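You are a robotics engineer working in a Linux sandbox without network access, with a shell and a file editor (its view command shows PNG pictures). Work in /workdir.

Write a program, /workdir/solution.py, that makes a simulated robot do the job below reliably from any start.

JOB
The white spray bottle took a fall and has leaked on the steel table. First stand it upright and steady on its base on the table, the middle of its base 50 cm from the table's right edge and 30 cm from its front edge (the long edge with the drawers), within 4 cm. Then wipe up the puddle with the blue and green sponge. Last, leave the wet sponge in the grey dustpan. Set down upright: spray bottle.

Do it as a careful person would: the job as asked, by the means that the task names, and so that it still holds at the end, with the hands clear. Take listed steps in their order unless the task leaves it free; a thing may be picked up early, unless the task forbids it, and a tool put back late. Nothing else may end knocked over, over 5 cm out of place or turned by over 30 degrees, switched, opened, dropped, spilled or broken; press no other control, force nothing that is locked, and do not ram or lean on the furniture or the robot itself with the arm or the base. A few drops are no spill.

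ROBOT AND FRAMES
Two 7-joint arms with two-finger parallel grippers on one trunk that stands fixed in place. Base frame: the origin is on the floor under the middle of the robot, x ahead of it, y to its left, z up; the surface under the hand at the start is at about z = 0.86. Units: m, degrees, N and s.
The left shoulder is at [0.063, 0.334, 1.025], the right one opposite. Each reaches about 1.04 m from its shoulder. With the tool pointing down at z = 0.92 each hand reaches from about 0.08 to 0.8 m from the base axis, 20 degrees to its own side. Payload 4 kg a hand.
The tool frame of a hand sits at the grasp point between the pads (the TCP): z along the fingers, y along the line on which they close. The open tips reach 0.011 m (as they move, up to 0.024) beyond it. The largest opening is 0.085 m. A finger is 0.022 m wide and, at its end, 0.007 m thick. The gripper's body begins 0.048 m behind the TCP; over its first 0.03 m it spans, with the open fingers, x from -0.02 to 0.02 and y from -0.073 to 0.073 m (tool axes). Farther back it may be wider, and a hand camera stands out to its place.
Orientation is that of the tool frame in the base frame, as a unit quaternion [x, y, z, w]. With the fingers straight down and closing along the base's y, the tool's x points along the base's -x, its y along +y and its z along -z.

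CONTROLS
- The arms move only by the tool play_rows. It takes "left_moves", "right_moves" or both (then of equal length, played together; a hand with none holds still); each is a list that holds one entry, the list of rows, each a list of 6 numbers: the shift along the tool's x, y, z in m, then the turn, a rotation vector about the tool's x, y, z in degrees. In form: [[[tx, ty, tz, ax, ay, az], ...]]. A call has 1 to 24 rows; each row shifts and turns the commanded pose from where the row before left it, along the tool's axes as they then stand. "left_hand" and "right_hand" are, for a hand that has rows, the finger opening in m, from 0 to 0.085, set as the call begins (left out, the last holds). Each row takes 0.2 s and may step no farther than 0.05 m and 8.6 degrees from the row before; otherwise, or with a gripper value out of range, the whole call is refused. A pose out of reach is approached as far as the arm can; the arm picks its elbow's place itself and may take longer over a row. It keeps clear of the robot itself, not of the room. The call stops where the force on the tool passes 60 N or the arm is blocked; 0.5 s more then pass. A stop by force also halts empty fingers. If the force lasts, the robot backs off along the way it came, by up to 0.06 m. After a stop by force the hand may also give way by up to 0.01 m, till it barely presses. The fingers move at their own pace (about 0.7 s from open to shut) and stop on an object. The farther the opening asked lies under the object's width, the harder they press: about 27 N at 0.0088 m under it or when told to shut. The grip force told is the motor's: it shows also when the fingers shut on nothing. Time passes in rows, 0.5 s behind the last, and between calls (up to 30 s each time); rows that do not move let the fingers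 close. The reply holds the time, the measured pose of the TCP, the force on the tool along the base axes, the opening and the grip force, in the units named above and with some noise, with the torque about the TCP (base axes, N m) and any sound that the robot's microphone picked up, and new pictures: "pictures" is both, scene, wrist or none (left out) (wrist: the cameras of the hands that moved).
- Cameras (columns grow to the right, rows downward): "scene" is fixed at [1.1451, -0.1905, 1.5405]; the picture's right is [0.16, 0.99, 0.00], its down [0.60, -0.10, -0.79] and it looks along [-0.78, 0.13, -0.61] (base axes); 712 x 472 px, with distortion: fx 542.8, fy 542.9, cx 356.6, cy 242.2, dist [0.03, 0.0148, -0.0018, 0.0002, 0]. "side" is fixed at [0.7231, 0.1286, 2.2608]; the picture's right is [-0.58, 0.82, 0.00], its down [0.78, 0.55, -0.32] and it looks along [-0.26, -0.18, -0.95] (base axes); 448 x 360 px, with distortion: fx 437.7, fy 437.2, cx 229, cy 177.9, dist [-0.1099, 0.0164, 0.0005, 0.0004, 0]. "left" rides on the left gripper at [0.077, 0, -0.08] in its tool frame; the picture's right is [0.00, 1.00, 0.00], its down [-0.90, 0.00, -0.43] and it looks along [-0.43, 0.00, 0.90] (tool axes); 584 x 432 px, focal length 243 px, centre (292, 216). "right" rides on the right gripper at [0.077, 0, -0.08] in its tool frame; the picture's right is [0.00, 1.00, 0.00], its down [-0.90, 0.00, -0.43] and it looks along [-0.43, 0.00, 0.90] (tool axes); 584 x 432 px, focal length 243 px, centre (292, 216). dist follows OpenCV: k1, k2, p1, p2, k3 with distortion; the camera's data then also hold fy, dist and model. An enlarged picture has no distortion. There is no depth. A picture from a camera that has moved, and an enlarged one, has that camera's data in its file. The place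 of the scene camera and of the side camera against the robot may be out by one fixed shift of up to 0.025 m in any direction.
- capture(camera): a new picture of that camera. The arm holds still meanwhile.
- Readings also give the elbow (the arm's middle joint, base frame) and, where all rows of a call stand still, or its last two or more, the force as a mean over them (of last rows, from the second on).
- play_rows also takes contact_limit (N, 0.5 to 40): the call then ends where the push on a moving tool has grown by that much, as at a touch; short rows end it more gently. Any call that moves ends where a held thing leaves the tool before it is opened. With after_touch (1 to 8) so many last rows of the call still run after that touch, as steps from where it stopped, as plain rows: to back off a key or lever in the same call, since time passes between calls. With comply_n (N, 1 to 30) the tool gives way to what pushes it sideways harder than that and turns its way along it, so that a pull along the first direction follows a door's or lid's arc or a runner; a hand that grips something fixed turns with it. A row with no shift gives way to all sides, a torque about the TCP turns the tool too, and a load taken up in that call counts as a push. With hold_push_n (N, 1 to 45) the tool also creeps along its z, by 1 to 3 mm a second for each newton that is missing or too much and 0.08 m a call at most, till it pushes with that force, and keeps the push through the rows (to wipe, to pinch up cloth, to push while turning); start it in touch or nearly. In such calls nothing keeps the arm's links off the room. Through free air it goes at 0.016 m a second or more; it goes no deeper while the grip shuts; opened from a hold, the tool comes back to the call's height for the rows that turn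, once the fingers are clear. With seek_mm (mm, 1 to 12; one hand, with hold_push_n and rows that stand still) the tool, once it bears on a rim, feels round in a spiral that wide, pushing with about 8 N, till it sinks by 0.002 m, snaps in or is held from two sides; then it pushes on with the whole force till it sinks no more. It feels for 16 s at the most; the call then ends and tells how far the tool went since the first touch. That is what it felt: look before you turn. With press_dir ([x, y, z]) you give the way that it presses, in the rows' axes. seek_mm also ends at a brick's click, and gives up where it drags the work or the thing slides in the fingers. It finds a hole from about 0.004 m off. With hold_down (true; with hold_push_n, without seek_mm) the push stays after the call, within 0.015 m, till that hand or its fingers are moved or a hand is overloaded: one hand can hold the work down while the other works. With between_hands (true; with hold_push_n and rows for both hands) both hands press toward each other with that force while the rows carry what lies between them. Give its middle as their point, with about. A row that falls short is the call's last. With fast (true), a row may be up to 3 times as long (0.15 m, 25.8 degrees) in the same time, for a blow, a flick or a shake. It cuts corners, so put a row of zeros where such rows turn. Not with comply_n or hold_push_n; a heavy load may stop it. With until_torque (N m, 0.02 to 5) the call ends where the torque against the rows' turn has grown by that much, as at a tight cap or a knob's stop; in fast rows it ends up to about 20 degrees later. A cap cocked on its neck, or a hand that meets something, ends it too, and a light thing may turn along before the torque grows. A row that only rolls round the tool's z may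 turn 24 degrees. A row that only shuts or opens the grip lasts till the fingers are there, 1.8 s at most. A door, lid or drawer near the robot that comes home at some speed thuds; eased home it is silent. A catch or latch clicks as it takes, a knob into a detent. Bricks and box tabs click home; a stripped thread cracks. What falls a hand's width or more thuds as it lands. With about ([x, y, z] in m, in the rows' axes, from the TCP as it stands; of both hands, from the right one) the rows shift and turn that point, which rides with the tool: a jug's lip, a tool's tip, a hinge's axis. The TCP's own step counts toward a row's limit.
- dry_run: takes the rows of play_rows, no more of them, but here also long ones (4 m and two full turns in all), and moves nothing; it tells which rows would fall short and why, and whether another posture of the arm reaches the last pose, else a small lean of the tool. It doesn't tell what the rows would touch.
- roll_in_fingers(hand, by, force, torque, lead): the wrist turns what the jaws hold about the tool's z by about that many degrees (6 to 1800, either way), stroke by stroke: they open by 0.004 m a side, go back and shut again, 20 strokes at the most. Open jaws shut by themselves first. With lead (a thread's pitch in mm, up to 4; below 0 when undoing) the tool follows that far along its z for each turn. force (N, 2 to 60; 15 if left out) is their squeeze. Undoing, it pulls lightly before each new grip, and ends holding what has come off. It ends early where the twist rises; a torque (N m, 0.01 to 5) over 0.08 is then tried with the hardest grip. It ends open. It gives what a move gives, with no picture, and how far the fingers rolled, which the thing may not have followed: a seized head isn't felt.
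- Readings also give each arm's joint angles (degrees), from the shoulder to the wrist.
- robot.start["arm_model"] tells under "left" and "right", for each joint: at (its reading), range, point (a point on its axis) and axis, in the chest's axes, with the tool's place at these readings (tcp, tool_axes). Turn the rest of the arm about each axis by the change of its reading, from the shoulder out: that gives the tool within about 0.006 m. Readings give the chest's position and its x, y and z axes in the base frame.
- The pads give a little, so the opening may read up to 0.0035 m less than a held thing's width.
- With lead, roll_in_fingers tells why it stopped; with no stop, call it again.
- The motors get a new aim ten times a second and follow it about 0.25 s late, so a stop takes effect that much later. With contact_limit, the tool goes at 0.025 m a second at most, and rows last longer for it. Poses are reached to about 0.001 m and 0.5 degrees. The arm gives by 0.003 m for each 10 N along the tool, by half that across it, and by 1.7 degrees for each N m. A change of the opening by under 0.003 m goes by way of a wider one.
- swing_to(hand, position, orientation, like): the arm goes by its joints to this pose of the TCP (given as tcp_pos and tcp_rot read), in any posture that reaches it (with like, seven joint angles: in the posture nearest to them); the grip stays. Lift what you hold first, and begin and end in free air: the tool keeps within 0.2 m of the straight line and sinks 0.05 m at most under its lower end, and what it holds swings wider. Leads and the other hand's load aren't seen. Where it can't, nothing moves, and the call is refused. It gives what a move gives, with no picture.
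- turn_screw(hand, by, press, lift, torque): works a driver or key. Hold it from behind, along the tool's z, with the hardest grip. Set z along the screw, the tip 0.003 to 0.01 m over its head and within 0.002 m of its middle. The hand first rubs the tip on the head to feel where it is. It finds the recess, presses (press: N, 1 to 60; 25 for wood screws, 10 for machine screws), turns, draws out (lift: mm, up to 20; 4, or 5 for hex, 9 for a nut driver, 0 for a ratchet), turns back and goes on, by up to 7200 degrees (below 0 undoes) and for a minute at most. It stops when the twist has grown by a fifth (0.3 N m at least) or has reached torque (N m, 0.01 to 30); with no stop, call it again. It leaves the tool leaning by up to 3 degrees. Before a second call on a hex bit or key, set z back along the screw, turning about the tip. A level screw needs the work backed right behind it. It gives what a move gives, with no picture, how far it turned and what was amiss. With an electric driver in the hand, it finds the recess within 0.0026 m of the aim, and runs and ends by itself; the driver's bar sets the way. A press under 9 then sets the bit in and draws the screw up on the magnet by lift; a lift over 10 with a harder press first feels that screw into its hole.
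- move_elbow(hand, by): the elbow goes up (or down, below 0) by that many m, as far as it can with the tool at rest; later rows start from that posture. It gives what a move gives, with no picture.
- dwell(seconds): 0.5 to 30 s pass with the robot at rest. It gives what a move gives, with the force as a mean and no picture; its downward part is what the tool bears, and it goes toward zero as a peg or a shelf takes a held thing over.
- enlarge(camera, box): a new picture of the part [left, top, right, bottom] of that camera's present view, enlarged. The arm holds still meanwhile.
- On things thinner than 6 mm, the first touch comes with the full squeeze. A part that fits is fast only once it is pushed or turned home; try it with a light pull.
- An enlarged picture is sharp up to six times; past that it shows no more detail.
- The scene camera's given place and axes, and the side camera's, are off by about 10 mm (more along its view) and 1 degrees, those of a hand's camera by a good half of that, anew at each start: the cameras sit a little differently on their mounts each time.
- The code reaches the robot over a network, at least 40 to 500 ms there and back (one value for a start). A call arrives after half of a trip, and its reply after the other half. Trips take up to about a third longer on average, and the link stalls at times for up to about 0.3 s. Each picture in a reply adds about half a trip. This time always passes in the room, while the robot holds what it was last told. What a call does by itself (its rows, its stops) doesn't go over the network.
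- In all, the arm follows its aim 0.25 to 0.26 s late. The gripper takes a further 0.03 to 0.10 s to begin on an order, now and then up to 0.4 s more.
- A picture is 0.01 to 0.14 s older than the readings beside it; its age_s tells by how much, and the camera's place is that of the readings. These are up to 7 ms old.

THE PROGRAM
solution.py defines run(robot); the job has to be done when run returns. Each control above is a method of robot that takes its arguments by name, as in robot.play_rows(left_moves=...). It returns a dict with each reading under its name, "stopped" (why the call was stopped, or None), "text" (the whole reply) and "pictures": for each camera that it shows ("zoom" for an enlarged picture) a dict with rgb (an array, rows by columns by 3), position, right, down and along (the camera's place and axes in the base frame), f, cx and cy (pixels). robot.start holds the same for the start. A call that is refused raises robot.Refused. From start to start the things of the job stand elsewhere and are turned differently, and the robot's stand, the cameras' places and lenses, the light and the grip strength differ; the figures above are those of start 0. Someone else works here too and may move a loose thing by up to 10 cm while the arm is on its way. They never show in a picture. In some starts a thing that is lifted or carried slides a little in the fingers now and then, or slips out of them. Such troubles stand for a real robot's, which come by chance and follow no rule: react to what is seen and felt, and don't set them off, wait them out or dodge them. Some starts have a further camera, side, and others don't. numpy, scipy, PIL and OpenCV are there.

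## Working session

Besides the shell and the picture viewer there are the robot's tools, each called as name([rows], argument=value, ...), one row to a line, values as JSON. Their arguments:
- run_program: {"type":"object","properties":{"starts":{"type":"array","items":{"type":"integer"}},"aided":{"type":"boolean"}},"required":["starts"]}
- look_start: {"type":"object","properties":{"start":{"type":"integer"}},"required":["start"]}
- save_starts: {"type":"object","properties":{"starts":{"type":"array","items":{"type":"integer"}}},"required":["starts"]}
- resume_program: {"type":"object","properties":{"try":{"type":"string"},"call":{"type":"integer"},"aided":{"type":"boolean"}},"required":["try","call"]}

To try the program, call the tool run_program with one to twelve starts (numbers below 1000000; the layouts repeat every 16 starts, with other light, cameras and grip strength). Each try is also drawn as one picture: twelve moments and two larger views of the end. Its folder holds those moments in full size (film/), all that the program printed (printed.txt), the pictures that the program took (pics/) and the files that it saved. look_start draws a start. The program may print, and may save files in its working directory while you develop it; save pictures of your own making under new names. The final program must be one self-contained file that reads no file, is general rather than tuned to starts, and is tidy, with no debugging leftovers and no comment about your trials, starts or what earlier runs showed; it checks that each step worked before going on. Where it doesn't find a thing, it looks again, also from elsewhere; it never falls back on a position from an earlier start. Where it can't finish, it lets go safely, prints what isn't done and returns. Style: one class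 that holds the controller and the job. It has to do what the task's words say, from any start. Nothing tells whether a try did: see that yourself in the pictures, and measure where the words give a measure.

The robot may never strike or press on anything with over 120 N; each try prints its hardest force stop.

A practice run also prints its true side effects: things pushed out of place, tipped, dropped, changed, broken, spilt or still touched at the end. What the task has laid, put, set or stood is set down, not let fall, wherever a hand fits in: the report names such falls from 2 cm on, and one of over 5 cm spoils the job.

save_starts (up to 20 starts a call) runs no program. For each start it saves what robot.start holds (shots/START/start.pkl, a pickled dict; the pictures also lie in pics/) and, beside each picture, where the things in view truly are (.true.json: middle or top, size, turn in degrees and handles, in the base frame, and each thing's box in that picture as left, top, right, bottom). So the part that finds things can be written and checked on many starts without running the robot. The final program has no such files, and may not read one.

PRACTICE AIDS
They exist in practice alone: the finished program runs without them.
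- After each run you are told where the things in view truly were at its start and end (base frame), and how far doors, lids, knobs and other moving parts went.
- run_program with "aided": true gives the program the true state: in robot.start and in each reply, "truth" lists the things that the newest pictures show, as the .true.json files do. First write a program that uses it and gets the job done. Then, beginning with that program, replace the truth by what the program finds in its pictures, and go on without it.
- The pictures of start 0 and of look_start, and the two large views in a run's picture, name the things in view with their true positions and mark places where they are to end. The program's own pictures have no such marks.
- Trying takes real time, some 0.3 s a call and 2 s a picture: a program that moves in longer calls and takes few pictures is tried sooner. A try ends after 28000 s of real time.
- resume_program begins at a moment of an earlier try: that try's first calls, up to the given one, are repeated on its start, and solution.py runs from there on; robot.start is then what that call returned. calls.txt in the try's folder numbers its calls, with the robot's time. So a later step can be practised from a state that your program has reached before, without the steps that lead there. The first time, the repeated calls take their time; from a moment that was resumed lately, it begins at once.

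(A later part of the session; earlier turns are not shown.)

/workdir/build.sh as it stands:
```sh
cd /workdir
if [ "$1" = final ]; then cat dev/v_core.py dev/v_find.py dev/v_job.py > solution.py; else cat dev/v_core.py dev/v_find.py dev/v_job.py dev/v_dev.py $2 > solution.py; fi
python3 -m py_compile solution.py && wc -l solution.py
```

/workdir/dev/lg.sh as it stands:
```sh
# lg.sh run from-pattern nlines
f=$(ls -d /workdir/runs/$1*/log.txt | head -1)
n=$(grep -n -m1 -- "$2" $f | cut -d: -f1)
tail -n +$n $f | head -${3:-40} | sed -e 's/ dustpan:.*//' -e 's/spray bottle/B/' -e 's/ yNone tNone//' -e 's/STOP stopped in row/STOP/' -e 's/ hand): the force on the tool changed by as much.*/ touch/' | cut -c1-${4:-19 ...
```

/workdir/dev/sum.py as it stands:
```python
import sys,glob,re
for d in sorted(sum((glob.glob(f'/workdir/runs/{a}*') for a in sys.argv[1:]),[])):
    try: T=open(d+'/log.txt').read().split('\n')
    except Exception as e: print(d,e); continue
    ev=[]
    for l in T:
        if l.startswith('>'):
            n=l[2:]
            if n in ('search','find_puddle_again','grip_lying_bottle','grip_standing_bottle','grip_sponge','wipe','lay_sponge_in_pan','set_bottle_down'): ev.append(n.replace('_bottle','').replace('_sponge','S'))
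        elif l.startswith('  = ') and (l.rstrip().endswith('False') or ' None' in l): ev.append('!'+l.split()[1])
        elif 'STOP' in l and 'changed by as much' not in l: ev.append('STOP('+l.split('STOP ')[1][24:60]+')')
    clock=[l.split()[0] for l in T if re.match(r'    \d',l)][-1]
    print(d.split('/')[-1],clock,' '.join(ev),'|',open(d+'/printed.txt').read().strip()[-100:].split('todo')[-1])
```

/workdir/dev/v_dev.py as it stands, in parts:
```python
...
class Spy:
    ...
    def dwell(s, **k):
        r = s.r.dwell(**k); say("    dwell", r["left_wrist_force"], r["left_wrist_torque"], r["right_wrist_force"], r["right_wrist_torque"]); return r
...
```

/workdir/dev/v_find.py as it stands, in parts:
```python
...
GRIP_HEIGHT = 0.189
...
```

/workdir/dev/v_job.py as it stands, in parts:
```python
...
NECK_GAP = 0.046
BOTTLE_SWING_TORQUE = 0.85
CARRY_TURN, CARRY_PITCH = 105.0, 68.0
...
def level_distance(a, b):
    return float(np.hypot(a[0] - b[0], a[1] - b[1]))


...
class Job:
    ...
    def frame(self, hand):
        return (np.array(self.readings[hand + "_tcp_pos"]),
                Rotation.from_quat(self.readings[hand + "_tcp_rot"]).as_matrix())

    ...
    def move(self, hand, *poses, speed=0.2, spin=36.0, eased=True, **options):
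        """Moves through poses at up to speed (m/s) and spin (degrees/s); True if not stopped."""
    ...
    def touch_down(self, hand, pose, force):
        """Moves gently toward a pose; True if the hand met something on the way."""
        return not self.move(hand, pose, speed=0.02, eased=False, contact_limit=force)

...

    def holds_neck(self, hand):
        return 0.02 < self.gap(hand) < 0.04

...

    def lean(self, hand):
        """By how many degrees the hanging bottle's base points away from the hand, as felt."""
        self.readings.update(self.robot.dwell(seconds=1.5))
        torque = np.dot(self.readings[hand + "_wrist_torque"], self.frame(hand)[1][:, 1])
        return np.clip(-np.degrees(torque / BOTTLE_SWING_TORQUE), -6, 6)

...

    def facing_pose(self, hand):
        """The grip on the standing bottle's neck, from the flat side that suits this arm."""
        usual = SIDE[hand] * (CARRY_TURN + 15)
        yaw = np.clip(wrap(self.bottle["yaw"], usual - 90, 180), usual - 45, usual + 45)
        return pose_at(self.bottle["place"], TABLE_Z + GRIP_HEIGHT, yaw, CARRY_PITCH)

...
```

```bash
cd /workdir; python3 dev/sum.py 009; grep -h -A1 dwell runs/009*/log.txt | grep -v '^--' | paste - - | cut -c1-130; sh dev/lg.sh 009_start8 "> take_sponge" 90 170
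```

```text
009_start3 156.3 grip_lying set_down gripS wipe layS_in_pan search |  []
009_start5 200.9 !find_pan grip_lying set_down gripS wipe search !find_pan layS_in_pan search |  []
009_start6 150.9 grip_lying set_down gripS wipe layS_in_pan search |  []
009_start7 152.3 grip_lying set_down gripS wipe layS_in_pan search |  []
009_start8 204.8 !find_pan grip_lying set_down grip_standing set_down gripS wipe search layS_in_pan search |  []
009_start9 151.9 grip_lying set_down gripS wipe layS_in_pan search |  []
    dwell [0.5, -0.6, -7.1] [0.02, 0.0, 0.01] [-0.5, -0.5, 0.2] [-0.01, -0.01, 0.01]	  = lean 1.2978783888422618 
    dwell [0.7, -0.6, -7.6] [0.02, 0.01, 0.03] [-0.3, 0.6, -0.1] [0.02, -0.01, 0.01]	  = lean 1.4859540423971855 
    dwell [0.2, 0.0, -7.2] [0.07, -0.01, -0.04] [-0.6, -0.1, -0.2] [-0.01, -0.01, -0.02]	  = lean 4.409904426898305 
    dwell [-0.1, 0.6, -7.1] [-0.02, -0.04, 0.03] [-0.2, -0.2, 0.0] [-0.01, 0.0, 0.01]	  = lean -1.9865041914657637 
    dwell [-0.2, 0.0, -8.3] [0.08, -0.02, -0.01] [0.8, -0.2, -0.5] [-0.01, -0.02, -0.06]	  = lean 4.850177938596357 
    dwell [-0.2, -0.2, -7.6] [-0.01, -0.05, 0.04] [-0.3, -0.5, -0.1] [0.0, 0.01, -0.01]	  = lean -1.5389141474012362 
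    dwell [0.5, -0.5, -7.0] [0.04, 0.0, -0.01] [0.1, -0.2, 0.0] [0.0, 0.03, 0.01]	  = lean 2.607773487094852 
    dwell [-0.8, 0.3, -7.8] [0.01, -0.04, 0.01] [-0.5, -0.6, -0.2] [0.03, 0.0, -0.02]	  = lean -0.04931930071481634 
    dwell [-1.6, -0.4, 3.1] [-0.04, -0.01, 0.0] [0.5, -0.5, 0.1] [-0.01, 0.03, -0.01]	  = lean -2.7791700045381837 
    dwell [-0.4, -0.5, 4.2] [0.1, 0.06, -0.01] [-0.5, 0.1, -0.2] [-0.01, 0.02, 0.01]	  = lean 6.0 
    dwell [-0.2, -0.6, -8.2] [-0.02, 0.01, -0.01] [0.3, -0.5, 0.1] [0.0, -0.01, -0.01]	  = lean -1.2468806073517067 
    dwell [0.5, -0.3, -8.1] [-0.02, -0.01, -0.01] [0.7, 0.0, 0.2] [0.01, -0.02, 0.0]	  = lean -1.424020104725155 
    dwell [0.0, 0.3, -7.7] [0.03, -0.01, 0.03] [-0.6, 0.3, -0.4] [0.01, 0.03, 0.02]	  = lean 1.7601175828372029 
    dwell [0.4, -0.7, -7.8] [0.0, 0.01, -0.04] [0.9, 0.0, -0.2] [-0.01, 0.02, 0.03]	  = lean 0.1591646186001525 
> take_sponge
    shot 18 right B:[0.563, 0.048, 0.995] y8.0 t0 sponge:[0.369, -0.244, 0.876]
  = find_sponge <flat [ 0.369 -0.243] 133.9 sc 2436.08 {2: 0.94, 3: 0.33, 6: -0.04}> 0.02s
> grip_sponge
    120.9 r n9 [ 0.369 -0.243  0.99 ] y-46 p0 F[-0.4, 0.0, 0.0] T[0.0, 0.03, 0.03] g0.085/0.1 j[24, 5, 9, 111, -1, 62, 119]  
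    shot 19 right B:[0.563, 0.048, 0.995] y8.0 t0 sponge:[0.369, -0.244, 0.876]
  = find_sponge <flat [ 0.368 -0.243] 133.6 sc 7765.76 {2: 0.98, 3: 0.87, 6: -0.18}> 0.02s
    123.3 r n5 [ 0.368 -0.242  0.938] y-46 p0 F[0.2, -0.1, -0.6] T[0.0, 0.0, 0.02] g0.085/0.1 j[23, 9, 9, 118, -2, 52, 120]  
    shot 20 right B:[0.563, 0.048, 0.995] y8.0 t0 sponge:[0.369, -0.244, 0.876]
  = find_sponge <flat [ 0.368 -0.242] 133.2 sc 13044.78 {2: 0.98, 3: 0.9, 6: -0.24}> 0.02s
    127.4 r n14 [ 0.369 -0.242  0.888] y-46 p0 F[0.1, 0.6, 0.3] T[0.01, -0.01, 0.03] g0.085/0.1 j[22, 15, 8, 122, -3, 42, 121]  
    129.5 r n3 [ 0.37  -0.242  0.891] y-47 p-0 F[-1.4, 0.0, 6.4] T[0.0, -0.02, -0.01] g0.038/10.0 j[22, 14, 8, 122, -3, 42, 121]  
    131.1 r n4 [ 0.369 -0.242  0.918] y-47 p-0 F[-0.1, 0.9, -0.8] T[-0.01, 0.01, 0.02] g0.037/8.4 j[22, 11, 8, 119, -2, 48, 120]  
> wipe
    134.9 r n15 [ 0.371 -0.18   0.919] y-0 p0 F[0.3, 0.7, -0.5] T[-0.02, 0.01, 0.0] g0.037/8.2 j[26, 14, 1, 115, 0, 49, 154]  
    137.5 r n11 [ 0.371 -0.18   0.896] y-0 p-0 F[-0.1, -0.2, 1.3] T[-0.03, -0.01, 0.0] g0.037/8.9 j[26, 16, 0, 118, 0, 44, 155] STOP 9 (right touch
    141.7 r n17 [ 0.373 -0.029  0.891] y-1 p-0 F[0.3, -2.8, 5.0] T[-0.1, 0.01, -0.02] g0.038/10.2 j[42, 27, -2, 102, 2, 51, 133]  
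    143.3 r n4 [ 0.391 -0.024  0.891] y-0 p0 F[-2.4, -0.2, 4.5] T[-0.01, 0.07, -0.01] g0.038/9.7 j[40, 29, -3, 98, 1, 52, 135]  
    147.5 r n17 [ 0.394 -0.179  0.891] y-1 p0 F[0.4, 3.5, 4.4] T[0.1, 0.02, 0.04] g0.038/9.8 j[20, 19, -4, 114, 1, 45, 154]  
    148.9 r n3 [ 0.411 -0.183  0.891] y-0 p0 F[-3.5, 0.2, 5.2] T[0.01, 0.1, -0.01] g0.038/10.0 j[19, 21, -4, 112, 2, 46, 155]  
    153.2 r n17 [ 0.417 -0.029  0.891] y-1 p-0 F[-1.4, -2.9, 4.8] T[-0.1, 0.02, -0.01] g0.038/9.8 j[36, 31, -6, 95, 5, 54, 134]  
    154.4 r n2 [ 0.416 -0.027  0.891] y-1 p-0 F[1.5, -3.4, 4.6] T[-0.12, -0.03, 0.03] g0.038/10.0 j[35, 30, -6, 95, 4, 53, 135]  
    158.6 r n17 [ 0.412 -0.175  0.891] y-0 p-0 F[0.9, 2.5, 5.3] T[0.07, -0.01, 0.0] g0.038/9.7 j[16, 21, -8, 111, 3, 46, 152]  
    160.2 r n4 [ 0.394 -0.183  0.891] y-0 p0 F[2.7, 0.3, 4.6] T[0.02, -0.03, 0.03] g0.038/9.4 j[16, 20, -8, 114, 4, 45, 151]  
    164.4 r n17 [ 0.393 -0.029  0.891] y-1 p0 F[0.5, -3.8, 5.4] T[-0.09, 0.0, -0.03] g0.038/9.6 j[34, 29, -11, 98, 7, 53, 130]  
    166.1 r n4 [ 0.374 -0.025  0.892] y-1 p-0 F[1.6, -0.3, 4.8] T[-0.03, -0.06, -0.01] g0.038/8.8 j[35, 27, -11, 101, 7, 50, 128]  
    170.3 r n17 [ 0.369 -0.179  0.891] y-0 p0 F[0.2, 3.4, 5.0] T[0.08, 0.01, 0.0] g0.038/9.5 j[15, 18, -13, 118, 5, 44, 148]  
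    171.9 r n4 [ 0.369 -0.181  0.919] y-0 p0 F[-0.3, -0.7, -0.8] T[0.0, 0.01, 0.0] g0.037/8.6 j[14, 15, -13, 115, 4, 49, 149]  
  = wipe True 
> wet_points
    174.3 r n8 [ 0.456 -0.116  1.008] y0 p0 F[0.0, 0.4, -0.6] T[0.0, 0.04, -0.01] g0.037/7.8 j[17, 22, -15, 86, 5, 72, 146]  
    shot 21 right B:[0.563, 0.048, 0.995] y8.0 t0 sponge:[0.457, -0.116, 0.988]
    176.8 r n5 [ 0.435 -0.213  1.011] y-0 p-0 F[0.3, -0.6, -1.2] T[-0.02, 0.01, 0.0] g0.037/8.3 j[6, 14, -14, 97, 3, 68, 158]  
    shot 22 right B:[0.563, 0.048, 0.995] y8.0 t0 sponge:[0.436, -0.213, 0.99]
  = wet_points [] 
> stow_sponge
> take_sponge
> search
    shot 23 scene B:[0.563, 0.048, 0.995] y8.0 t0 sponge:[0.436, -0.213, 0.99]
  = find_pan < [ 0.627 -0.338] 267.5 sc 1.82 [ 1.     0.439  0.307  0.083  0.166 -0.107 -0.069]> 0.37s
    181.3 r n13 [ 0.636 -0.337  1.161] y-9 p-0 F[-0.4, 0.4, -0.7] T[-0.01, 0.0, 0.01] g0.037/7.8 j[0, 44, 0, 17, 0, 117, 171]  
    shot 24 right B:[0.563, 0.048, 0.995] y8.0 t0 sponge:[0.638, -0.337, 1.14]
  = find_pan < [ 0.64  -0.335] 267.0 sc 2.10 [ 1.     0.448  0.341  0.259  0.286 -0.122 -0.108]> 0.23s
  = search < [ 0.64  -0.335] 267.0 sc 2.10 [ 1.     0.448  0.341  0.259  0.286 -0.122 -0.108]> 
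> lay_sponge_in_pan
    184.5 r n8 [ 0.64  -0.334  0.991] y-13 p0 F[0.6, 1.4, -0.3] T[-0.02, -0.06, 0.02] g0.037/8.5 j[0, 39, 0, 58, 0, 81, 167]  
    shot 25 right B:[0.563, 0.048, 0.995] y8.0 t0 sponge:[0.642, -0.334, 0.971]
  = find_pan < [ 0.642 -0.339] 265.5 sc 1.87 [ 0.75   0.335  0.388  0.266  0.275 -0.091 -0.056]> 0.26s
    186.7 r n3 [ 0.641 -0.336  0.971] y-13 p-0 F[0.8, -0.1, 0.0] T[0.03, 0.05, 0.02] g0.037/8.5 j[0, 40, 0, 61, 0, 77, 167]  
    191.7 r n24 [ 0.64  -0.334  0.899] y-13 p-0 F[-0.3, -0.4, 1.0] T[0.0, 0.0, -0.02] g0.037/8.2 j[-1, 43, -1, 69, 1, 67, 167] STOP 21 (right touch
> let_go
    193.6 r n3 [ 0.64  -0.335  0.899] y-13 p-0 F[-0.1, 0.0, -0.2] T[-0.02, 0.02, 0.03] g0.075/0.0 j[-1, 43, -1, 69, 1, 67, 167]  
    197.0 r n13 [ 0.64  -0.335  1.019] y-13 p-0 F[-0.8, 0.3, 0.0] T[0.03, 0.0, -0.02] g0.075/0.1 j[-1, 39, -2, 55, 1, 85, 166]  
  = lay_sponge_in_pan True 
> sponge_is_in_pan
> search
    199.4 r n8 [ 0.591 -0.33   1.18 ] y-10 p0 F[0.2, 0.3, -0.7] T[0.02, 0.02, 0.03] g0.075/0.0 j[-1, 35, -4, 32, 2, 112, 169]  
    shot 26 right B:[0.563, 0.048, 0.995] y8.0 t0 sponge:[0.641, -0.334, 0.88]
  = find_pan < [ 0.639 -0.339] 265.5 sc 1.85 [ 1.     0.395  0.292  0.268  0.262 -0.164 -0.207]> 0.28s
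  = search < [ 0.639 -0.339] 265.5 sc 1.85 [ 1.     0.395  0.292  0.268  0.262 -0.164 -0.207]> 
    shot 27 right B:[0.563, 0.048, 0.995] y8.0 t0 sponge:[0.641, -0.334, 0.88]
  = find_sponge <flat [ 0.642 -0.334] 167.5 sc 1975.96 {2: 0.93, 3: 0.53, 6: -0.05}> 0.01s
  = sponge_is_in_pan True 
> park
    201.9 l n2 [0.359 0.32  1.179] y15 p0 F[0.4, -0.3, 0.2] T[0.0, 0.01, 0.0] g0.085/0.1 j[9, -1, 7, 83, 0, 97, 163]  
> park
    204.8 r n10 [ 0.359 -0.319  1.179] y-15 p-0 F[0.2, 0.3, 0.9] T[-0.02, -0.02, 0.0] g0.075/0.1 j[-2, -1, -4, 83, 0, 98, 163]  
```

```bash
cd /workdir; sh dev/lg.sh 009_start8 "> grip_lying" 62 170; python3 dev/rs.py 009_start8 3 12,13,14,15,16,17 0.75 x
```

```text
> grip_lying_bottle
    28.5 l n8 [0.366 0.193 0.99 ] y14 p-0 F[-0.5, -1.4, 0.1] T[-0.03, 0.0, 0.03] g0.085/0.1 j[25, 7, 2, 109, 0, 63, 142]  
    shot 9 left B:[0.42, 0.211, 0.888] y-75.0 t91 sponge:[0.369, -0.244, 0.876]
  = find_bottle <lying [0.367 0.194] 14.5 sc 2383.90 {1: -0.0, 2: 0.71, 4: 0.56, 6: -0.01}> 0.32s
    31.2 l n5 [0.367 0.193 0.944] y15 p0 F[0.2, -0.8, 0.0] T[0.01, -0.03, 0.01] g0.046/0.1 j[28, 10, 5, 115, -1, 53, 143]  
> bottle_has_stayed
    shot 10 left B:[0.42, 0.211, 0.888] y-75.0 t91 sponge:[0.369, -0.244, 0.876]
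  = bottle_has_stayed True 
    35.5 l n15 [0.367 0.194 0.888] y14 p0 F[0.1, 0.0, -0.1] T[0.01, -0.03, -0.01] g0.046/0.1 j[27, 16, 4, 120, -1, 43, 143]  
> bottle_has_stayed
    shot 11 left B:[0.42, 0.211, 0.888] y-75.0 t91 sponge:[0.369, -0.244, 0.876]
  = bottle_has_stayed True 
    37.9 l n3 [0.367 0.194 0.888] y14 p0 F[-0.7, -0.2, -0.3] T[-0.01, 0.01, -0.01] g0.030/34.6 j[27, 16, 4, 120, -1, 43, 143]  
  = grip_lying_bottle True 
> raise_bottle
    42.1 l n17 [0.367 0.194 1.013] y14 p18 F[-0.1, -0.3, -5.1] T[-0.07, 0.04, 0.02] g0.030/34.6 j[18, 17, 4, 95, -9, 83, 153]  
    46.5 l n18 [0.463 0.141 1.037] y69 p34 F[-2.1, 1.2, -1.3] T[0.14, 0.21, 0.12] g0.030/34.9 j[11, 24, 12, 87, -36, 84, 119]  
    51.0 l n18 [0.494 0.235 1.051] y104 p68 F[1.0, -0.2, -1.4] T[0.16, -0.13, -0.05] g0.030/34.8 j[-14, 27, 18, 110, -70, 89, 142]  
  = raise_bottle True 
> set_bottle_down
    52.5 l n3 [0.494 0.234 1.061] y104 p68 F[-0.3, -0.9, 1.2] T[0.0, -0.02, 0.02] g0.032/35.2 j[-13, 26, 18, 110, -69, 90, 139]  
> lean
    dwell [-1.6, -0.4, 3.1] [-0.04, -0.01, 0.0] [0.5, -0.5, 0.1] [-0.01, 0.03, -0.01]
  = lean -2.7791700045381837 
    56.5 l n4 [0.493 0.236 1.061] y104 p71 F[-1.9, -0.7, 5.5] T[0.11, 0.07, 0.01] g0.032/34.9 j[-15, 28, 17, 110, -70, 91, 141]  
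> lean
    dwell [-0.4, -0.5, 4.2] [0.1, 0.06, -0.01] [-0.5, 0.1, -0.2] [-0.01, 0.02, 0.01]
  = lean 6.0 
    63.6 l n16 [0.531 0.144 1.06 ] y105 p71 F[-1.0, 1.5, -0.9] T[-0.14, -0.1, 0.03] g0.032/34.7 j[-5, 28, 12, 110, -80, 81, 138]  
    67.6 l n16 [0.564 0.051 1.061] y104 p71 F[-0.8, 0.3, 0.3] T[-0.01, -0.05, -0.01] g0.032/35.0 j[5, 30, 9, 105, -88, 71, 133]  
    69.1 l n12 [0.564 0.05  1.061] y104 p71 F[0.5, 0.5, -1.8] T[-0.07, 0.02, 0.03] g0.032/34.7 j[5, 30, 9, 106, -88, 71, 133] STOP 3 (left touch
    70.3 l n2 [0.564 0.051 1.061] y104 p71 F[0.5, -0.1, 2.2] T[-0.02, -0.15, 0.0] g0.032/35.3 j[5, 30, 9, 106, -88, 71, 133]  
> let_go
    72.7 l n3 [0.564 0.051 1.06 ] y104 p71 F[-0.2, -0.3, 1.5] T[0.03, 0.02, 0.0] g0.047/0.2 j[5, 30, 9, 105, -88, 71, 133]  
    76.1 l n13 [0.534 0.168 1.059] y104 p71 F[1.4, -0.3, -0.3] T[0.02, 0.0, 0.01] g0.047/0.0 j[-7, 29, 13, 108, -78, 83, 137]  
    shot 12 left B:[0.542, 0.095, 0.995] y8.0 t0 sponge:[0.369, -0.244, 0.876]
  = find_bottle <standing [0.543 0.093] 98.8 sc 3604.64 {1: -0.0, 2: 0.73, 4: 0.45, 6: -0.01}> 0.13s
> face_bottle
    79.0 l n7 [0.518 0.262 1.049] y99 p68 F[0.7, -0.6, -0.3] T[-0.01, 0.01, 0.0] g0.085/0.1 j[-16, 33, 17, 99, -66, 95, 139]  
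    shot 13 left B:[0.542, 0.095, 0.995] y8.0 t0 sponge:[0.369, -0.244, 0.876]
  = find_bottle <standing [0.542 0.093] 97.5 sc 2411.56 {1: -0.0, 2: 0.77, 4: 0.45, 6: -0.01}> 0.09s
  = face_bottle True 
> grip_standing_bottle
    82.4 l n10 [0.534 0.151 1.05 ] y97 p68 F[-0.8, -1.0, -0.1] T[0.0, -0.02, 0.0] g0.046/0.1 j[-4, 32, 13, 102, -73, 85, 135]  
> bottle_has_stayed
    shot 14 left B:[0.542, 0.095, 0.995] y8.0 t0 sponge:[0.369, -0.244, 0.876]
  = bottle_has_stayed True 
    87.0 l n16 [0.542 0.093 1.048] y98 p68 F[0.4, 0.6, 0.5] T[-0.02, 0.01, -0.02] g0.046/0.1 j[0, 31, 10, 102, -77, 79, 133]  
> bottle_has_stayed
    shot 15 left B:[0.542, 0.095, 0.995] y8.0 t0 sponge:[0.369, -0.244, 0.876]
  = bottle_has_stayed True 
    89.3 l n3 [0.542 0.094 1.049] y98 p68 F[1.3, 0.3, 1.3] T[0.02, -0.09, -0.01] g0.031/35.2 j[1, 31, 10, 102, -77, 78, 132]  
  = grip_standing_bottle True 
> set_bottle_down
    90.9 l n4 [0.542 0.094 1.059] y98 p68 F[0.0, 0.2, -8.0] T[0.01, -0.01, 0.0] g0.031/35.0 j[1, 30, 10, 102, -77, 79, 130]  
> lean
    dwell [-0.2, -0.6, -8.2] [-0.02, 0.01, -0.01] [0.3, -0.5, 0.1] [0.0, -0.01, -0.01]
  = lean -1.2468806073517067 
    94.5 l n2 [0.543 0.094 1.061] y98 p69 F[0.0, -0.6, -8.0] T[-0.01, 0.02, -0.01] g0.031/34.7 j[0, 31, 10, 102, -78, 80, 131]  
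> lean
    dwell [0.5, -0.3, -8.1] [-0.02, -0.01, -0.01] [0.7, 0.0, 0.2] [0.01, -0.02, 0.0]
  = lean -1.424020104725155 
```

View /workdir/runs/009_start8/film.png

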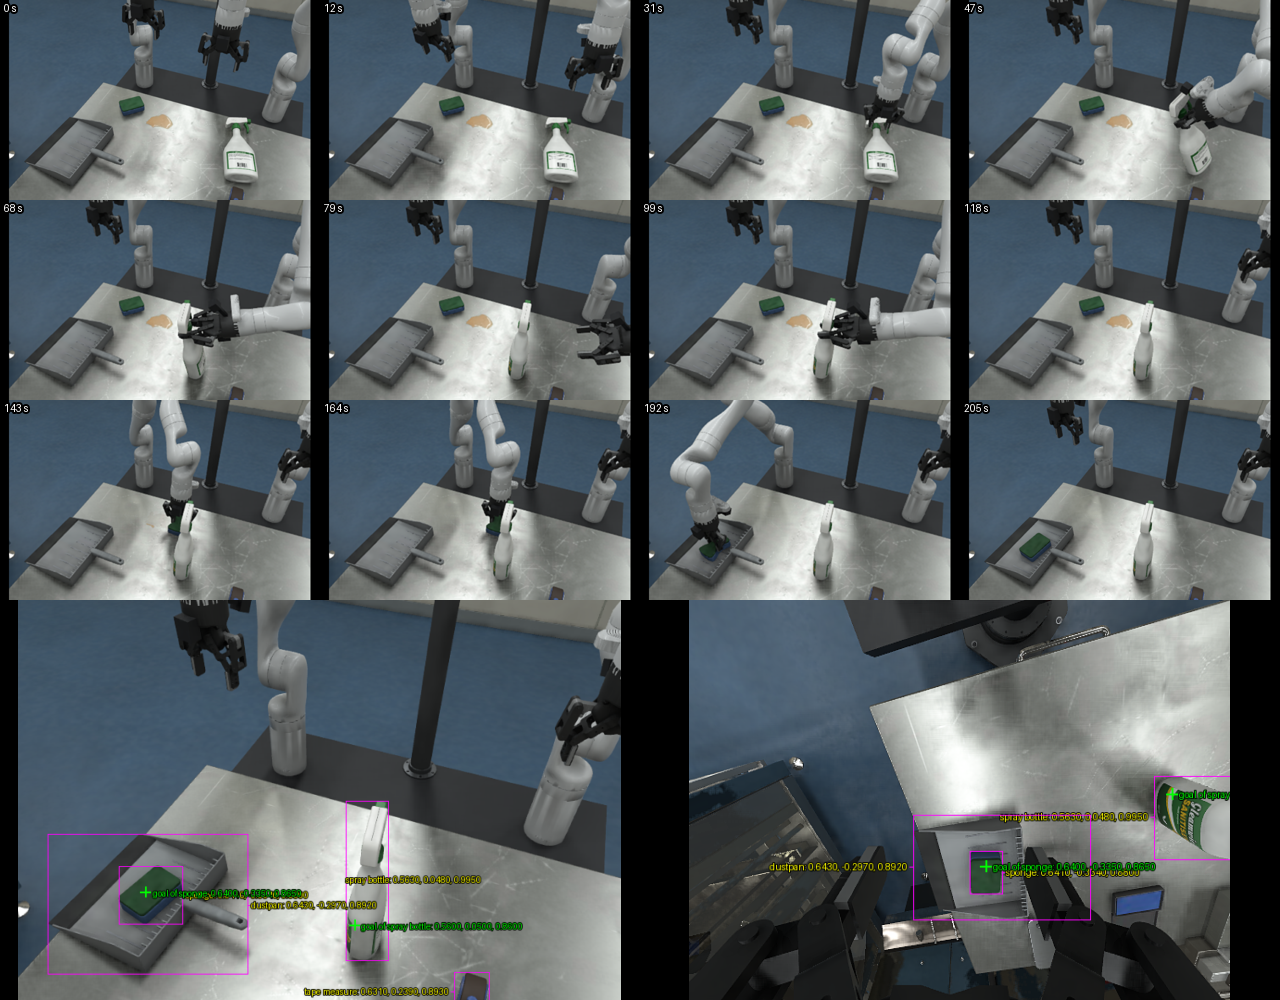

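```bash
cd /workdir; python3 - <<'EOF'
s=open('dev/v_job.py').read()
a=s.index('    def lean(self, hand):'); b=s.index('    def facing_pose(self, hand):')
s=s[:a]+'''    def bears_bottle(self, hand):
        return self.holds_neck(hand) and -self.readings[hand + "_wrist_force"][2] > 0.7 * BOTTLE_WEIGHT

    def hang_bottle(self, hand):
        """Lifts the bottle just clear, however far it has slid, and turns it plumb by feel."""
        for _ in range(8):
            if self.bears_bottle(hand) or not self.holds_neck(hand):
                break
            self.move(hand, self.pose(hand) + (0, 0, 0.006, 0, 0), speed=0.04)
        if not self.bears_bottle(hand):
            return False
        self.move(hand, self.pose(hand) + (0, 0, 0.008, 0, 0), speed=0.04)
        self.readings.update(self.robot.dwell(seconds=1.0))
        torque = np.dot(self.readings[hand + "_wrist_torque"], self.frame(hand)[1][:, 1])
        lean = np.clip(np.degrees(torque / (BOTTLE_WEIGHT * GRIP_HEIGHT * 0.7)), -5, 5)
        return self.move(hand, self.pose(hand) + (0, 0, 0, 0, lean), spin=10)

    def set_bottle_down(self, hand):
        """Carries the bottle low over the table, leg by leg, to its spot and stands it there."""
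        hanging = False
        for _ in range(16):
            if not ((hanging and self.bears_bottle(hand)) or self.hang_bottle(hand)):
                return
            hanging, pose = True, self.pose(hand)
            way = level_distance(pose, self.goal)
            if way < 0.004:
                break
            pose[:2] += (self.goal - pose[:3])[:2] / np.ceil(way / 0.06)
            if not self.move(hand, pose, speed=0.05, contact_limit=3) and self.bears_bottle(hand):
                self.move(hand, self.pose(hand) + (0, 0, 0.01, 0, 0), speed=0.04)
        self.touch_down(hand, self.pose(hand) - (0, 0, 0.06, 0, 0), 5)

'''+s[b:]
s=s.replace('BOTTLE_SWING_TORQUE = 0.85','BOTTLE_WEIGHT = 7.8')
open('dev/v_job.py','w').write(s)
d=open('dev/v_dev.py').read()
d=d.replace('holds_neck ','holds_neck bears_bottle ')
open('dev/v_dev.py','w').write(d)
EOF
sh build.sh
```

```text
1168 solution.py
```

run_program(starts=[8,10,11,12,13,14,15,16], aided=true)

```text
start 8: the program ran to its end; ended at 195 s after 95 calls; force stops 0; side effects: none; picture: runs/010_start8/film.png
truly, at the start (base frame, m): spray bottle middle [0.42, 0.211, 0.888], turned -75.0 degrees; buffer table top [0.65, 0.26, 0.86], turned -90.0 degrees; sponge middle [0.369, -0.244, 0.876]; dustpan top [0.64, -0.335, 0.865], turned -94.0 degrees; spray bottle trigger middle [0.323, 0.224, 0.888], turned to -0.0 degrees (shut 0.0, open 20.0); tape measure middle [0.631, 0.239, 0.893], turned 1.0 degrees
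truly, at the end (base frame, m): spray bottle middle [0.563, 0.041, 0.995], turned 17.0 degrees; sponge middle [0.643, -0.337, 0.88]; dustpan top [0.64, -0.335, 0.865], turned -94.0 degrees; spray bottle trigger middle [0.528, 0.03, 1.085], turned to -0.0 degrees (shut 0.0, open 20.0); tape measure middle [0.631, 0.239, 0.893], turned 1.0 degrees; dustpan middle [0.643, -0.297, 0.892], turned -94.0 degrees
truly, parts that move: spray bottle trigger turns from 0 (shut) to 20 (open) degrees: -0 at the start, -0 to -0 on the way, -0 at the end; supply drawer slides from 0 (shut) to 360 (open) mm: 0 at the start, 0 to 0 on the way, 0 at the end; feed pusher slides from 0 (shut) to 1280 (open) mm: 0 at the start, 0 to 0 on the way, 0 at the end; kitchen scale tare button slides from 0 (shut) to 2 (open) mm: -0 at the start, -0 to -0 on the way, -0 at the end
goal [0.563 0.052 0.86 ] bottle <standing [0.564 0.037] 106.0 sc 2568.49 {1: -0.0, todo []

start 10: the program ran to its end; ended at 240 s after 108 calls; force stops 0; side effects: none; picture: runs/010_start10/film.png
truly, at the start (base frame, m): spray bottle middle [0.47, 0.186, 0.888], turned -75.0 degrees; buffer table top [0.7, 0.21, 0.86], turned -90.0 degrees; sponge middle [0.448, -0.405, 0.876]; dustpan top [0.672, -0.252, 0.865], turned 96.0 degrees; spray bottle trigger middle [0.373, 0.199, 0.888], turned to -0.0 degrees (shut 0.0, open 20.0); dustpan middle [0.676, -0.29, 0.892], turned 96.0 degrees; tape measure middle [0.681, 0.214, 0.893], turned 1.0 degrees
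truly, at the end (base frame, m): spray bottle middle [0.61, -0.003, 0.995], turned 12.0 degrees; buffer table top [0.7, 0.21, 0.86], turned -90.0 degrees; sponge middle [0.679, -0.249, 0.88]; dustpan top [0.672, -0.252, 0.865], turned 96.0 degrees; spray bottle trigger middle [0.575, -0.01, 1.085], turned to -0.0 degrees (shut 0.0, open 20.0); tape measure middle [0.681, 0.214, 0.893], turned 1.0 degrees; dustpan middle [0.676, -0.29, 0.892], turned 96.0 degrees
truly, parts that move: spray bottle trigger turns from 0 (shut) to 20 (open) degrees: -0 at the start, -0 to -0 on the way, -0 at the end; supply drawer slides from 0 (shut) to 360 (open) mm: 0 at the start, 0 to 0 on the way, 0 at the end; tool drawer slides from 0 (shut) to 360 (open) mm: 0 at the start, 0 to 0 on the way, 0 at the end; feed pusher slides from 0 (shut) to 1280 (open) mm: 0 at the start, 0 to 0 on the way, 0 at the end; kitchen scale tare button slides from 0 (shut) to 2 (open) mm: -0 at the start, -0 to -0 on the way, -0 at the end
goal [ 0.615 -0.001  0.86 ] bottle <standing [ 0.613 -0.006] 102.2 sc 2281.19 {1: -0. todo []

start 11: the program ran to its end; ended at 162 s after 81 calls; force stops 0; side effects: none; picture: runs/010_start11/film.png
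truly, at the start (base frame, m): spray bottle middle [0.451, 0.222, 0.888], turned -75.0 degrees; buffer table top [0.65, 0.21, 0.86], turned -90.0 degrees; sponge middle [0.363, -0.413, 0.876]; dustpan top [0.711, -0.28, 0.865], turned -90.0 degrees; spray bottle trigger middle [0.354, 0.235, 0.888], turned to -0.0 degrees (shut 0.0, open 20.0); dustpan middle [0.711, -0.242, 0.892], turned -90.0 degrees; supply drawer middle [0.425, -0.14, 0.743], slid to 0.0 (shut 0.0, open 0.36)
truly, at the end (base frame, m): spray bottle middle [0.558, -0.002, 0.995], turned 13.0 degrees; buffer table top [0.65, 0.21, 0.86], turned -90.0 degrees; sponge middle [0.71, -0.281, 0.88]; dustpan top [0.711, -0.28, 0.865], turned -90.0 degrees; spray bottle trigger middle [0.522, -0.01, 1.085], turned to -0.0 degrees (shut 0.0, open 20.0); tape measure middle [0.662, 0.25, 0.893], turned 1.0 degrees
truly, parts that move: spray bottle trigger turns from 0 (shut) to 20 (open) degrees: -0 at the start, -0 to -0 on the way, -0 at the end; supply drawer slides from 0 (shut) to 360 (open) mm: 0 at the start, 0 to 0 on the way, 0 at the end; tool drawer slides from 0 (shut) to 360 (open) mm: 0 at the start, 0 to 0 on the way, 0 at the end; feed pusher slides from 0 (shut) to 1280 (open) mm: 0 at the start, 0 to 0 on the way, 0 at the end; kitchen scale tare button slides from 0 (shut) to 2 (open) mm: -0 at the start, -0 to -0 on the way, -0 at the end
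goal [0.56  0.004 0.86 ] bottle <standing [ 0.561 -0.004] 101.1 sc 2724.42 {1: -0. todo []

start 12: the program ran to its end; ended at 160 s after 86 calls; force stops 0; side effects: none; picture: runs/010_start12/film.png
truly, at the start (base frame, m): spray bottle middle [0.406, 0.272, 0.888], turned -75.0 degrees; buffer table top [0.6, 0.26, 0.86], turned -90.0 degrees; sponge middle [0.392, -0.254, 0.876]; dustpan top [0.628, -0.316, 0.865], turned -103.0 degrees; spray bottle trigger middle [0.309, 0.285, 0.888], turned to -0.0 degrees (shut 0.0, open 20.0); tape measure middle [0.617, 0.3, 0.893], turned 1.0 degrees; supply drawer middle [0.375, -0.09, 0.743], slid to 0.0 (shut 0.0, open 0.36); dustpan middle [0.637, -0.279, 0.892], turned -103.0 degrees
truly, at the end (base frame, m): spray bottle middle [0.51, 0.039, 0.995], turned 11.0 degrees; buffer table top [0.6, 0.26, 0.86], turned -90.0 degrees; sponge middle [0.63, -0.322, 0.88]; dustpan top [0.628, -0.316, 0.865], turned -103.0 degrees; spray bottle trigger middle [0.474, 0.031, 1.085], turned to -0.0 degrees (shut 0.0, open 20.0); tape measure middle [0.617, 0.3, 0.893], turned 1.0 degrees; dustpan middle [0.637, -0.279, 0.892], turned -103.0 degrees
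truly, parts that move: spray bottle trigger turns from 0 (shut) to 20 (open) degrees: -0 at the start, -0 to -0 on the way, -0 at the end; supply drawer slides from 0 (shut) to 360 (open) mm: 0 at the start, 0 to 0 on the way, 0 at the end; feed pusher slides from 0 (shut) to 1280 (open) mm: 0 at the start, 0 to 0 on the way, 0 at the end; kitchen scale tare button slides from 0 (shut) to 2 (open) mm: -0 at the start, -0 to -0 on the way, -0 at the end
goal [0.515 0.045 0.86 ] bottle <standing [0.512 0.036] 100.0 sc 2322.53 {1: -0.0, todo []

start 13: the program ran to its end; ended at 158 s after 80 calls; force stops 0; side effects: none; picture: runs/010_start13/film.png
truly, at the start (base frame, m): spray bottle middle [0.47, 0.143, 0.888], turned -75.0 degrees; buffer table top [0.7, 0.21, 0.86], turned -90.0 degrees; sponge middle [0.457, -0.257, 0.876]; dustpan top [0.73, -0.359, 0.865], turned -90.0 degrees; spray bottle trigger middle [0.373, 0.156, 0.888], turned to -0.0 degrees (shut 0.0, open 20.0); tape measure middle [0.681, 0.171, 0.893], turned 1.0 degrees
truly, at the end (base frame, m): spray bottle middle [0.606, 0.0, 0.995], turned 15.0 degrees; buffer table top [0.7, 0.21, 0.86], turned -90.0 degrees; sponge middle [0.727, -0.355, 0.88]; dustpan top [0.73, -0.359, 0.865], turned -90.0 degrees; spray bottle trigger middle [0.57, -0.01, 1.085], turned to -0.0 degrees (shut 0.0, open 20.0)
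truly, parts that move: spray bottle trigger turns from 0 (shut) to 20 (open) degrees: -0 at the start, -0 to -0 on the way, -0 at the end; supply drawer slides from 0 (shut) to 360 (open) mm: 0 at the start, 0 to 0 on the way, 0 at the end; kitchen scale tare button slides from 0 (shut) to 2 (open) mm: -0 at the start, -0 to -0 on the way, -0 at the end
goal [0.607 0.005 0.86 ] bottle <standing [ 0.609 -0.006] 105.8 sc 2143.21 {1: -0. todo []

start 14: the program ran to its end; ended at 161 s after 79 calls; force stops 0; side effects: none; picture: runs/010_start14/film.png
truly, at the start (base frame, m): spray bottle middle [0.47, 0.178, 0.888], turned -75.0 degrees; buffer table top [0.7, 0.26, 0.86], turned -90.0 degrees; sponge middle [0.49, -0.361, 0.876]; dustpan top [0.73, -0.324, 0.865], turned -90.0 degrees; spray bottle trigger middle [0.373, 0.191, 0.888], turned to -0.0 degrees (shut 0.0, open 20.0); tape measure middle [0.681, 0.206, 0.893], turned 1.0 degrees
truly, at the end (base frame, m): spray bottle middle [0.601, 0.049, 0.995], turned 13.0 degrees; buffer table top [0.7, 0.26, 0.86], turned -90.0 degrees; sponge middle [0.723, -0.32, 0.88]; dustpan top [0.73, -0.324, 0.865], turned -90.0 degrees; spray bottle trigger middle [0.565, 0.041, 1.085], turned to -0.0 degrees (shut 0.0, open 20.0); tape measure middle [0.681, 0.206, 0.893], turned 1.0 degrees
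truly, parts that move: spray bottle trigger turns from 0 (shut) to 20 (open) degrees: -0 at the start, -0 to -0 on the way, -0 at the end; supply drawer slides from 0 (shut) to 360 (open) mm: 0 at the start, 0 to 0 on the way, 0 at the end; kitchen scale tare button slides from 0 (shut) to 2 (open) mm: -0 at the start, -0 to -0 on the way, -0 at the end
goal [0.606 0.055 0.86 ] bottle <standing [0.603 0.047] 100.5 sc 2211.50 {1: -0.0, todo []

start 15: the program ran to its end; ended at 162 s after 82 calls; force stops 0; side effects: none; picture: runs/010_start15/film.png
truly, at the start (base frame, m): spray bottle middle [0.37, 0.177, 0.888], turned -75.0 degrees; buffer table top [0.6, 0.26, 0.86], turned -90.0 degrees; sponge middle [0.402, -0.198, 0.876]; dustpan top [0.63, -0.325, 0.865], turned -90.0 degrees; spray bottle trigger middle [0.273, 0.19, 0.888], turned to -0.0 degrees (shut 0.0, open 20.0); tape measure middle [0.581, 0.205, 0.893], turned 1.0 degrees; dustpan middle [0.63, -0.287, 0.892], turned -90.0 degrees
truly, at the end (base frame, m): spray bottle middle [0.507, 0.049, 0.995], turned 13.0 degrees; buffer table top [0.6, 0.26, 0.86], turned -90.0 degrees; sponge middle [0.633, -0.33, 0.88]; dustpan top [0.63, -0.325, 0.865], turned -90.0 degrees; spray bottle trigger middle [0.471, 0.04, 1.085], turned to -0.0 degrees (shut 0.0, open 20.0); tape measure middle [0.581, 0.205, 0.893], turned 1.0 degrees; dustpan middle [0.63, -0.287, 0.892], turned -90.0 degrees
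truly, parts that move: spray bottle trigger turns from 0 (shut) to 20 (open) degrees: -0 at the start, -0 to -0 on the way, -0 at the end; supply drawer slides from 0 (shut) to 360 (open) mm: 0 at the start, 0 to 0 on the way, 0 at the end; kitchen scale tare button slides from 0 (shut) to 2 (open) mm: -0 at the start, -0 to -0 on the way, -0 at the end; feed pusher slides from 0 (shut) to 1280 (open) mm: 0 at the start, 0 to 0 on the way, 0 at the end
goal [0.509 0.054 0.86 ] bottle <standing [0.509 0.046] 102.0 sc 2756.72 {1: -0.0, todo []

start 16: the program ran to its end; ended at 213 s after 108 calls; force stops 0; side effects: none; picture: runs/010_start16/film.png
truly, at the start (base frame, m): spray bottle middle [0.37, 0.132, 0.888], turned -75.0 degrees; buffer table top [0.6, 0.21, 0.86], turned -90.0 degrees; sponge middle [0.349, -0.273, 0.876]; dustpan top [0.563, -0.335, 0.865], turned 88.0 degrees; spray bottle trigger middle [0.273, 0.145, 0.888], turned to -0.0 degrees (shut 0.0, open 20.0); dustpan middle [0.562, -0.373, 0.892], turned 88.0 degrees; tape measure middle [0.581, 0.16, 0.893], turned 1.0 degrees
truly, at the end (base frame, m): spray bottle middle [0.516, 0.005, 0.995], turned 167.0 degrees; buffer table top [0.6, 0.21, 0.86], turned -90.0 degrees; sponge middle [0.562, -0.332, 0.88]; dustpan top [0.563, -0.335, 0.865], turned 88.0 degrees; dustpan middle [0.562, -0.373, 0.892], turned 88.0 degrees; spray bottle trigger middle [0.552, -0.003, 1.085], turned to -0.0 degrees (shut 0.0, open 20.0); tape measure middle [0.581, 0.16, 0.893], turned 1.0 degrees; small raisin bread box middle [0.59, 0.56, 0.915], turned -84.0 degrees
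truly, parts that move: spray bottle trigger turns from 0 (shut) to 20 (open) degrees: -0 at the start, -0 to -0 on the way, -0 at the end; supply drawer slides from 0 (shut) to 360 (open) mm: 0 at the start, 0 to 0 on the way, 0 at the end; kitchen scale tare button slides from 0 (shut) to 2 (open) mm: -0 at the start, -0 to -0 on the way, -0 at the end; feed pusher slides from 0 (shut) to 1280 (open) mm: 0 at the start, 0 to 0 on the way, 0 at the end
goal [0.511 0.002 0.86 ] bottle <standing [ 0.513 -0.001] 257.5 sc 1582.72 {1: -0. todo []
```

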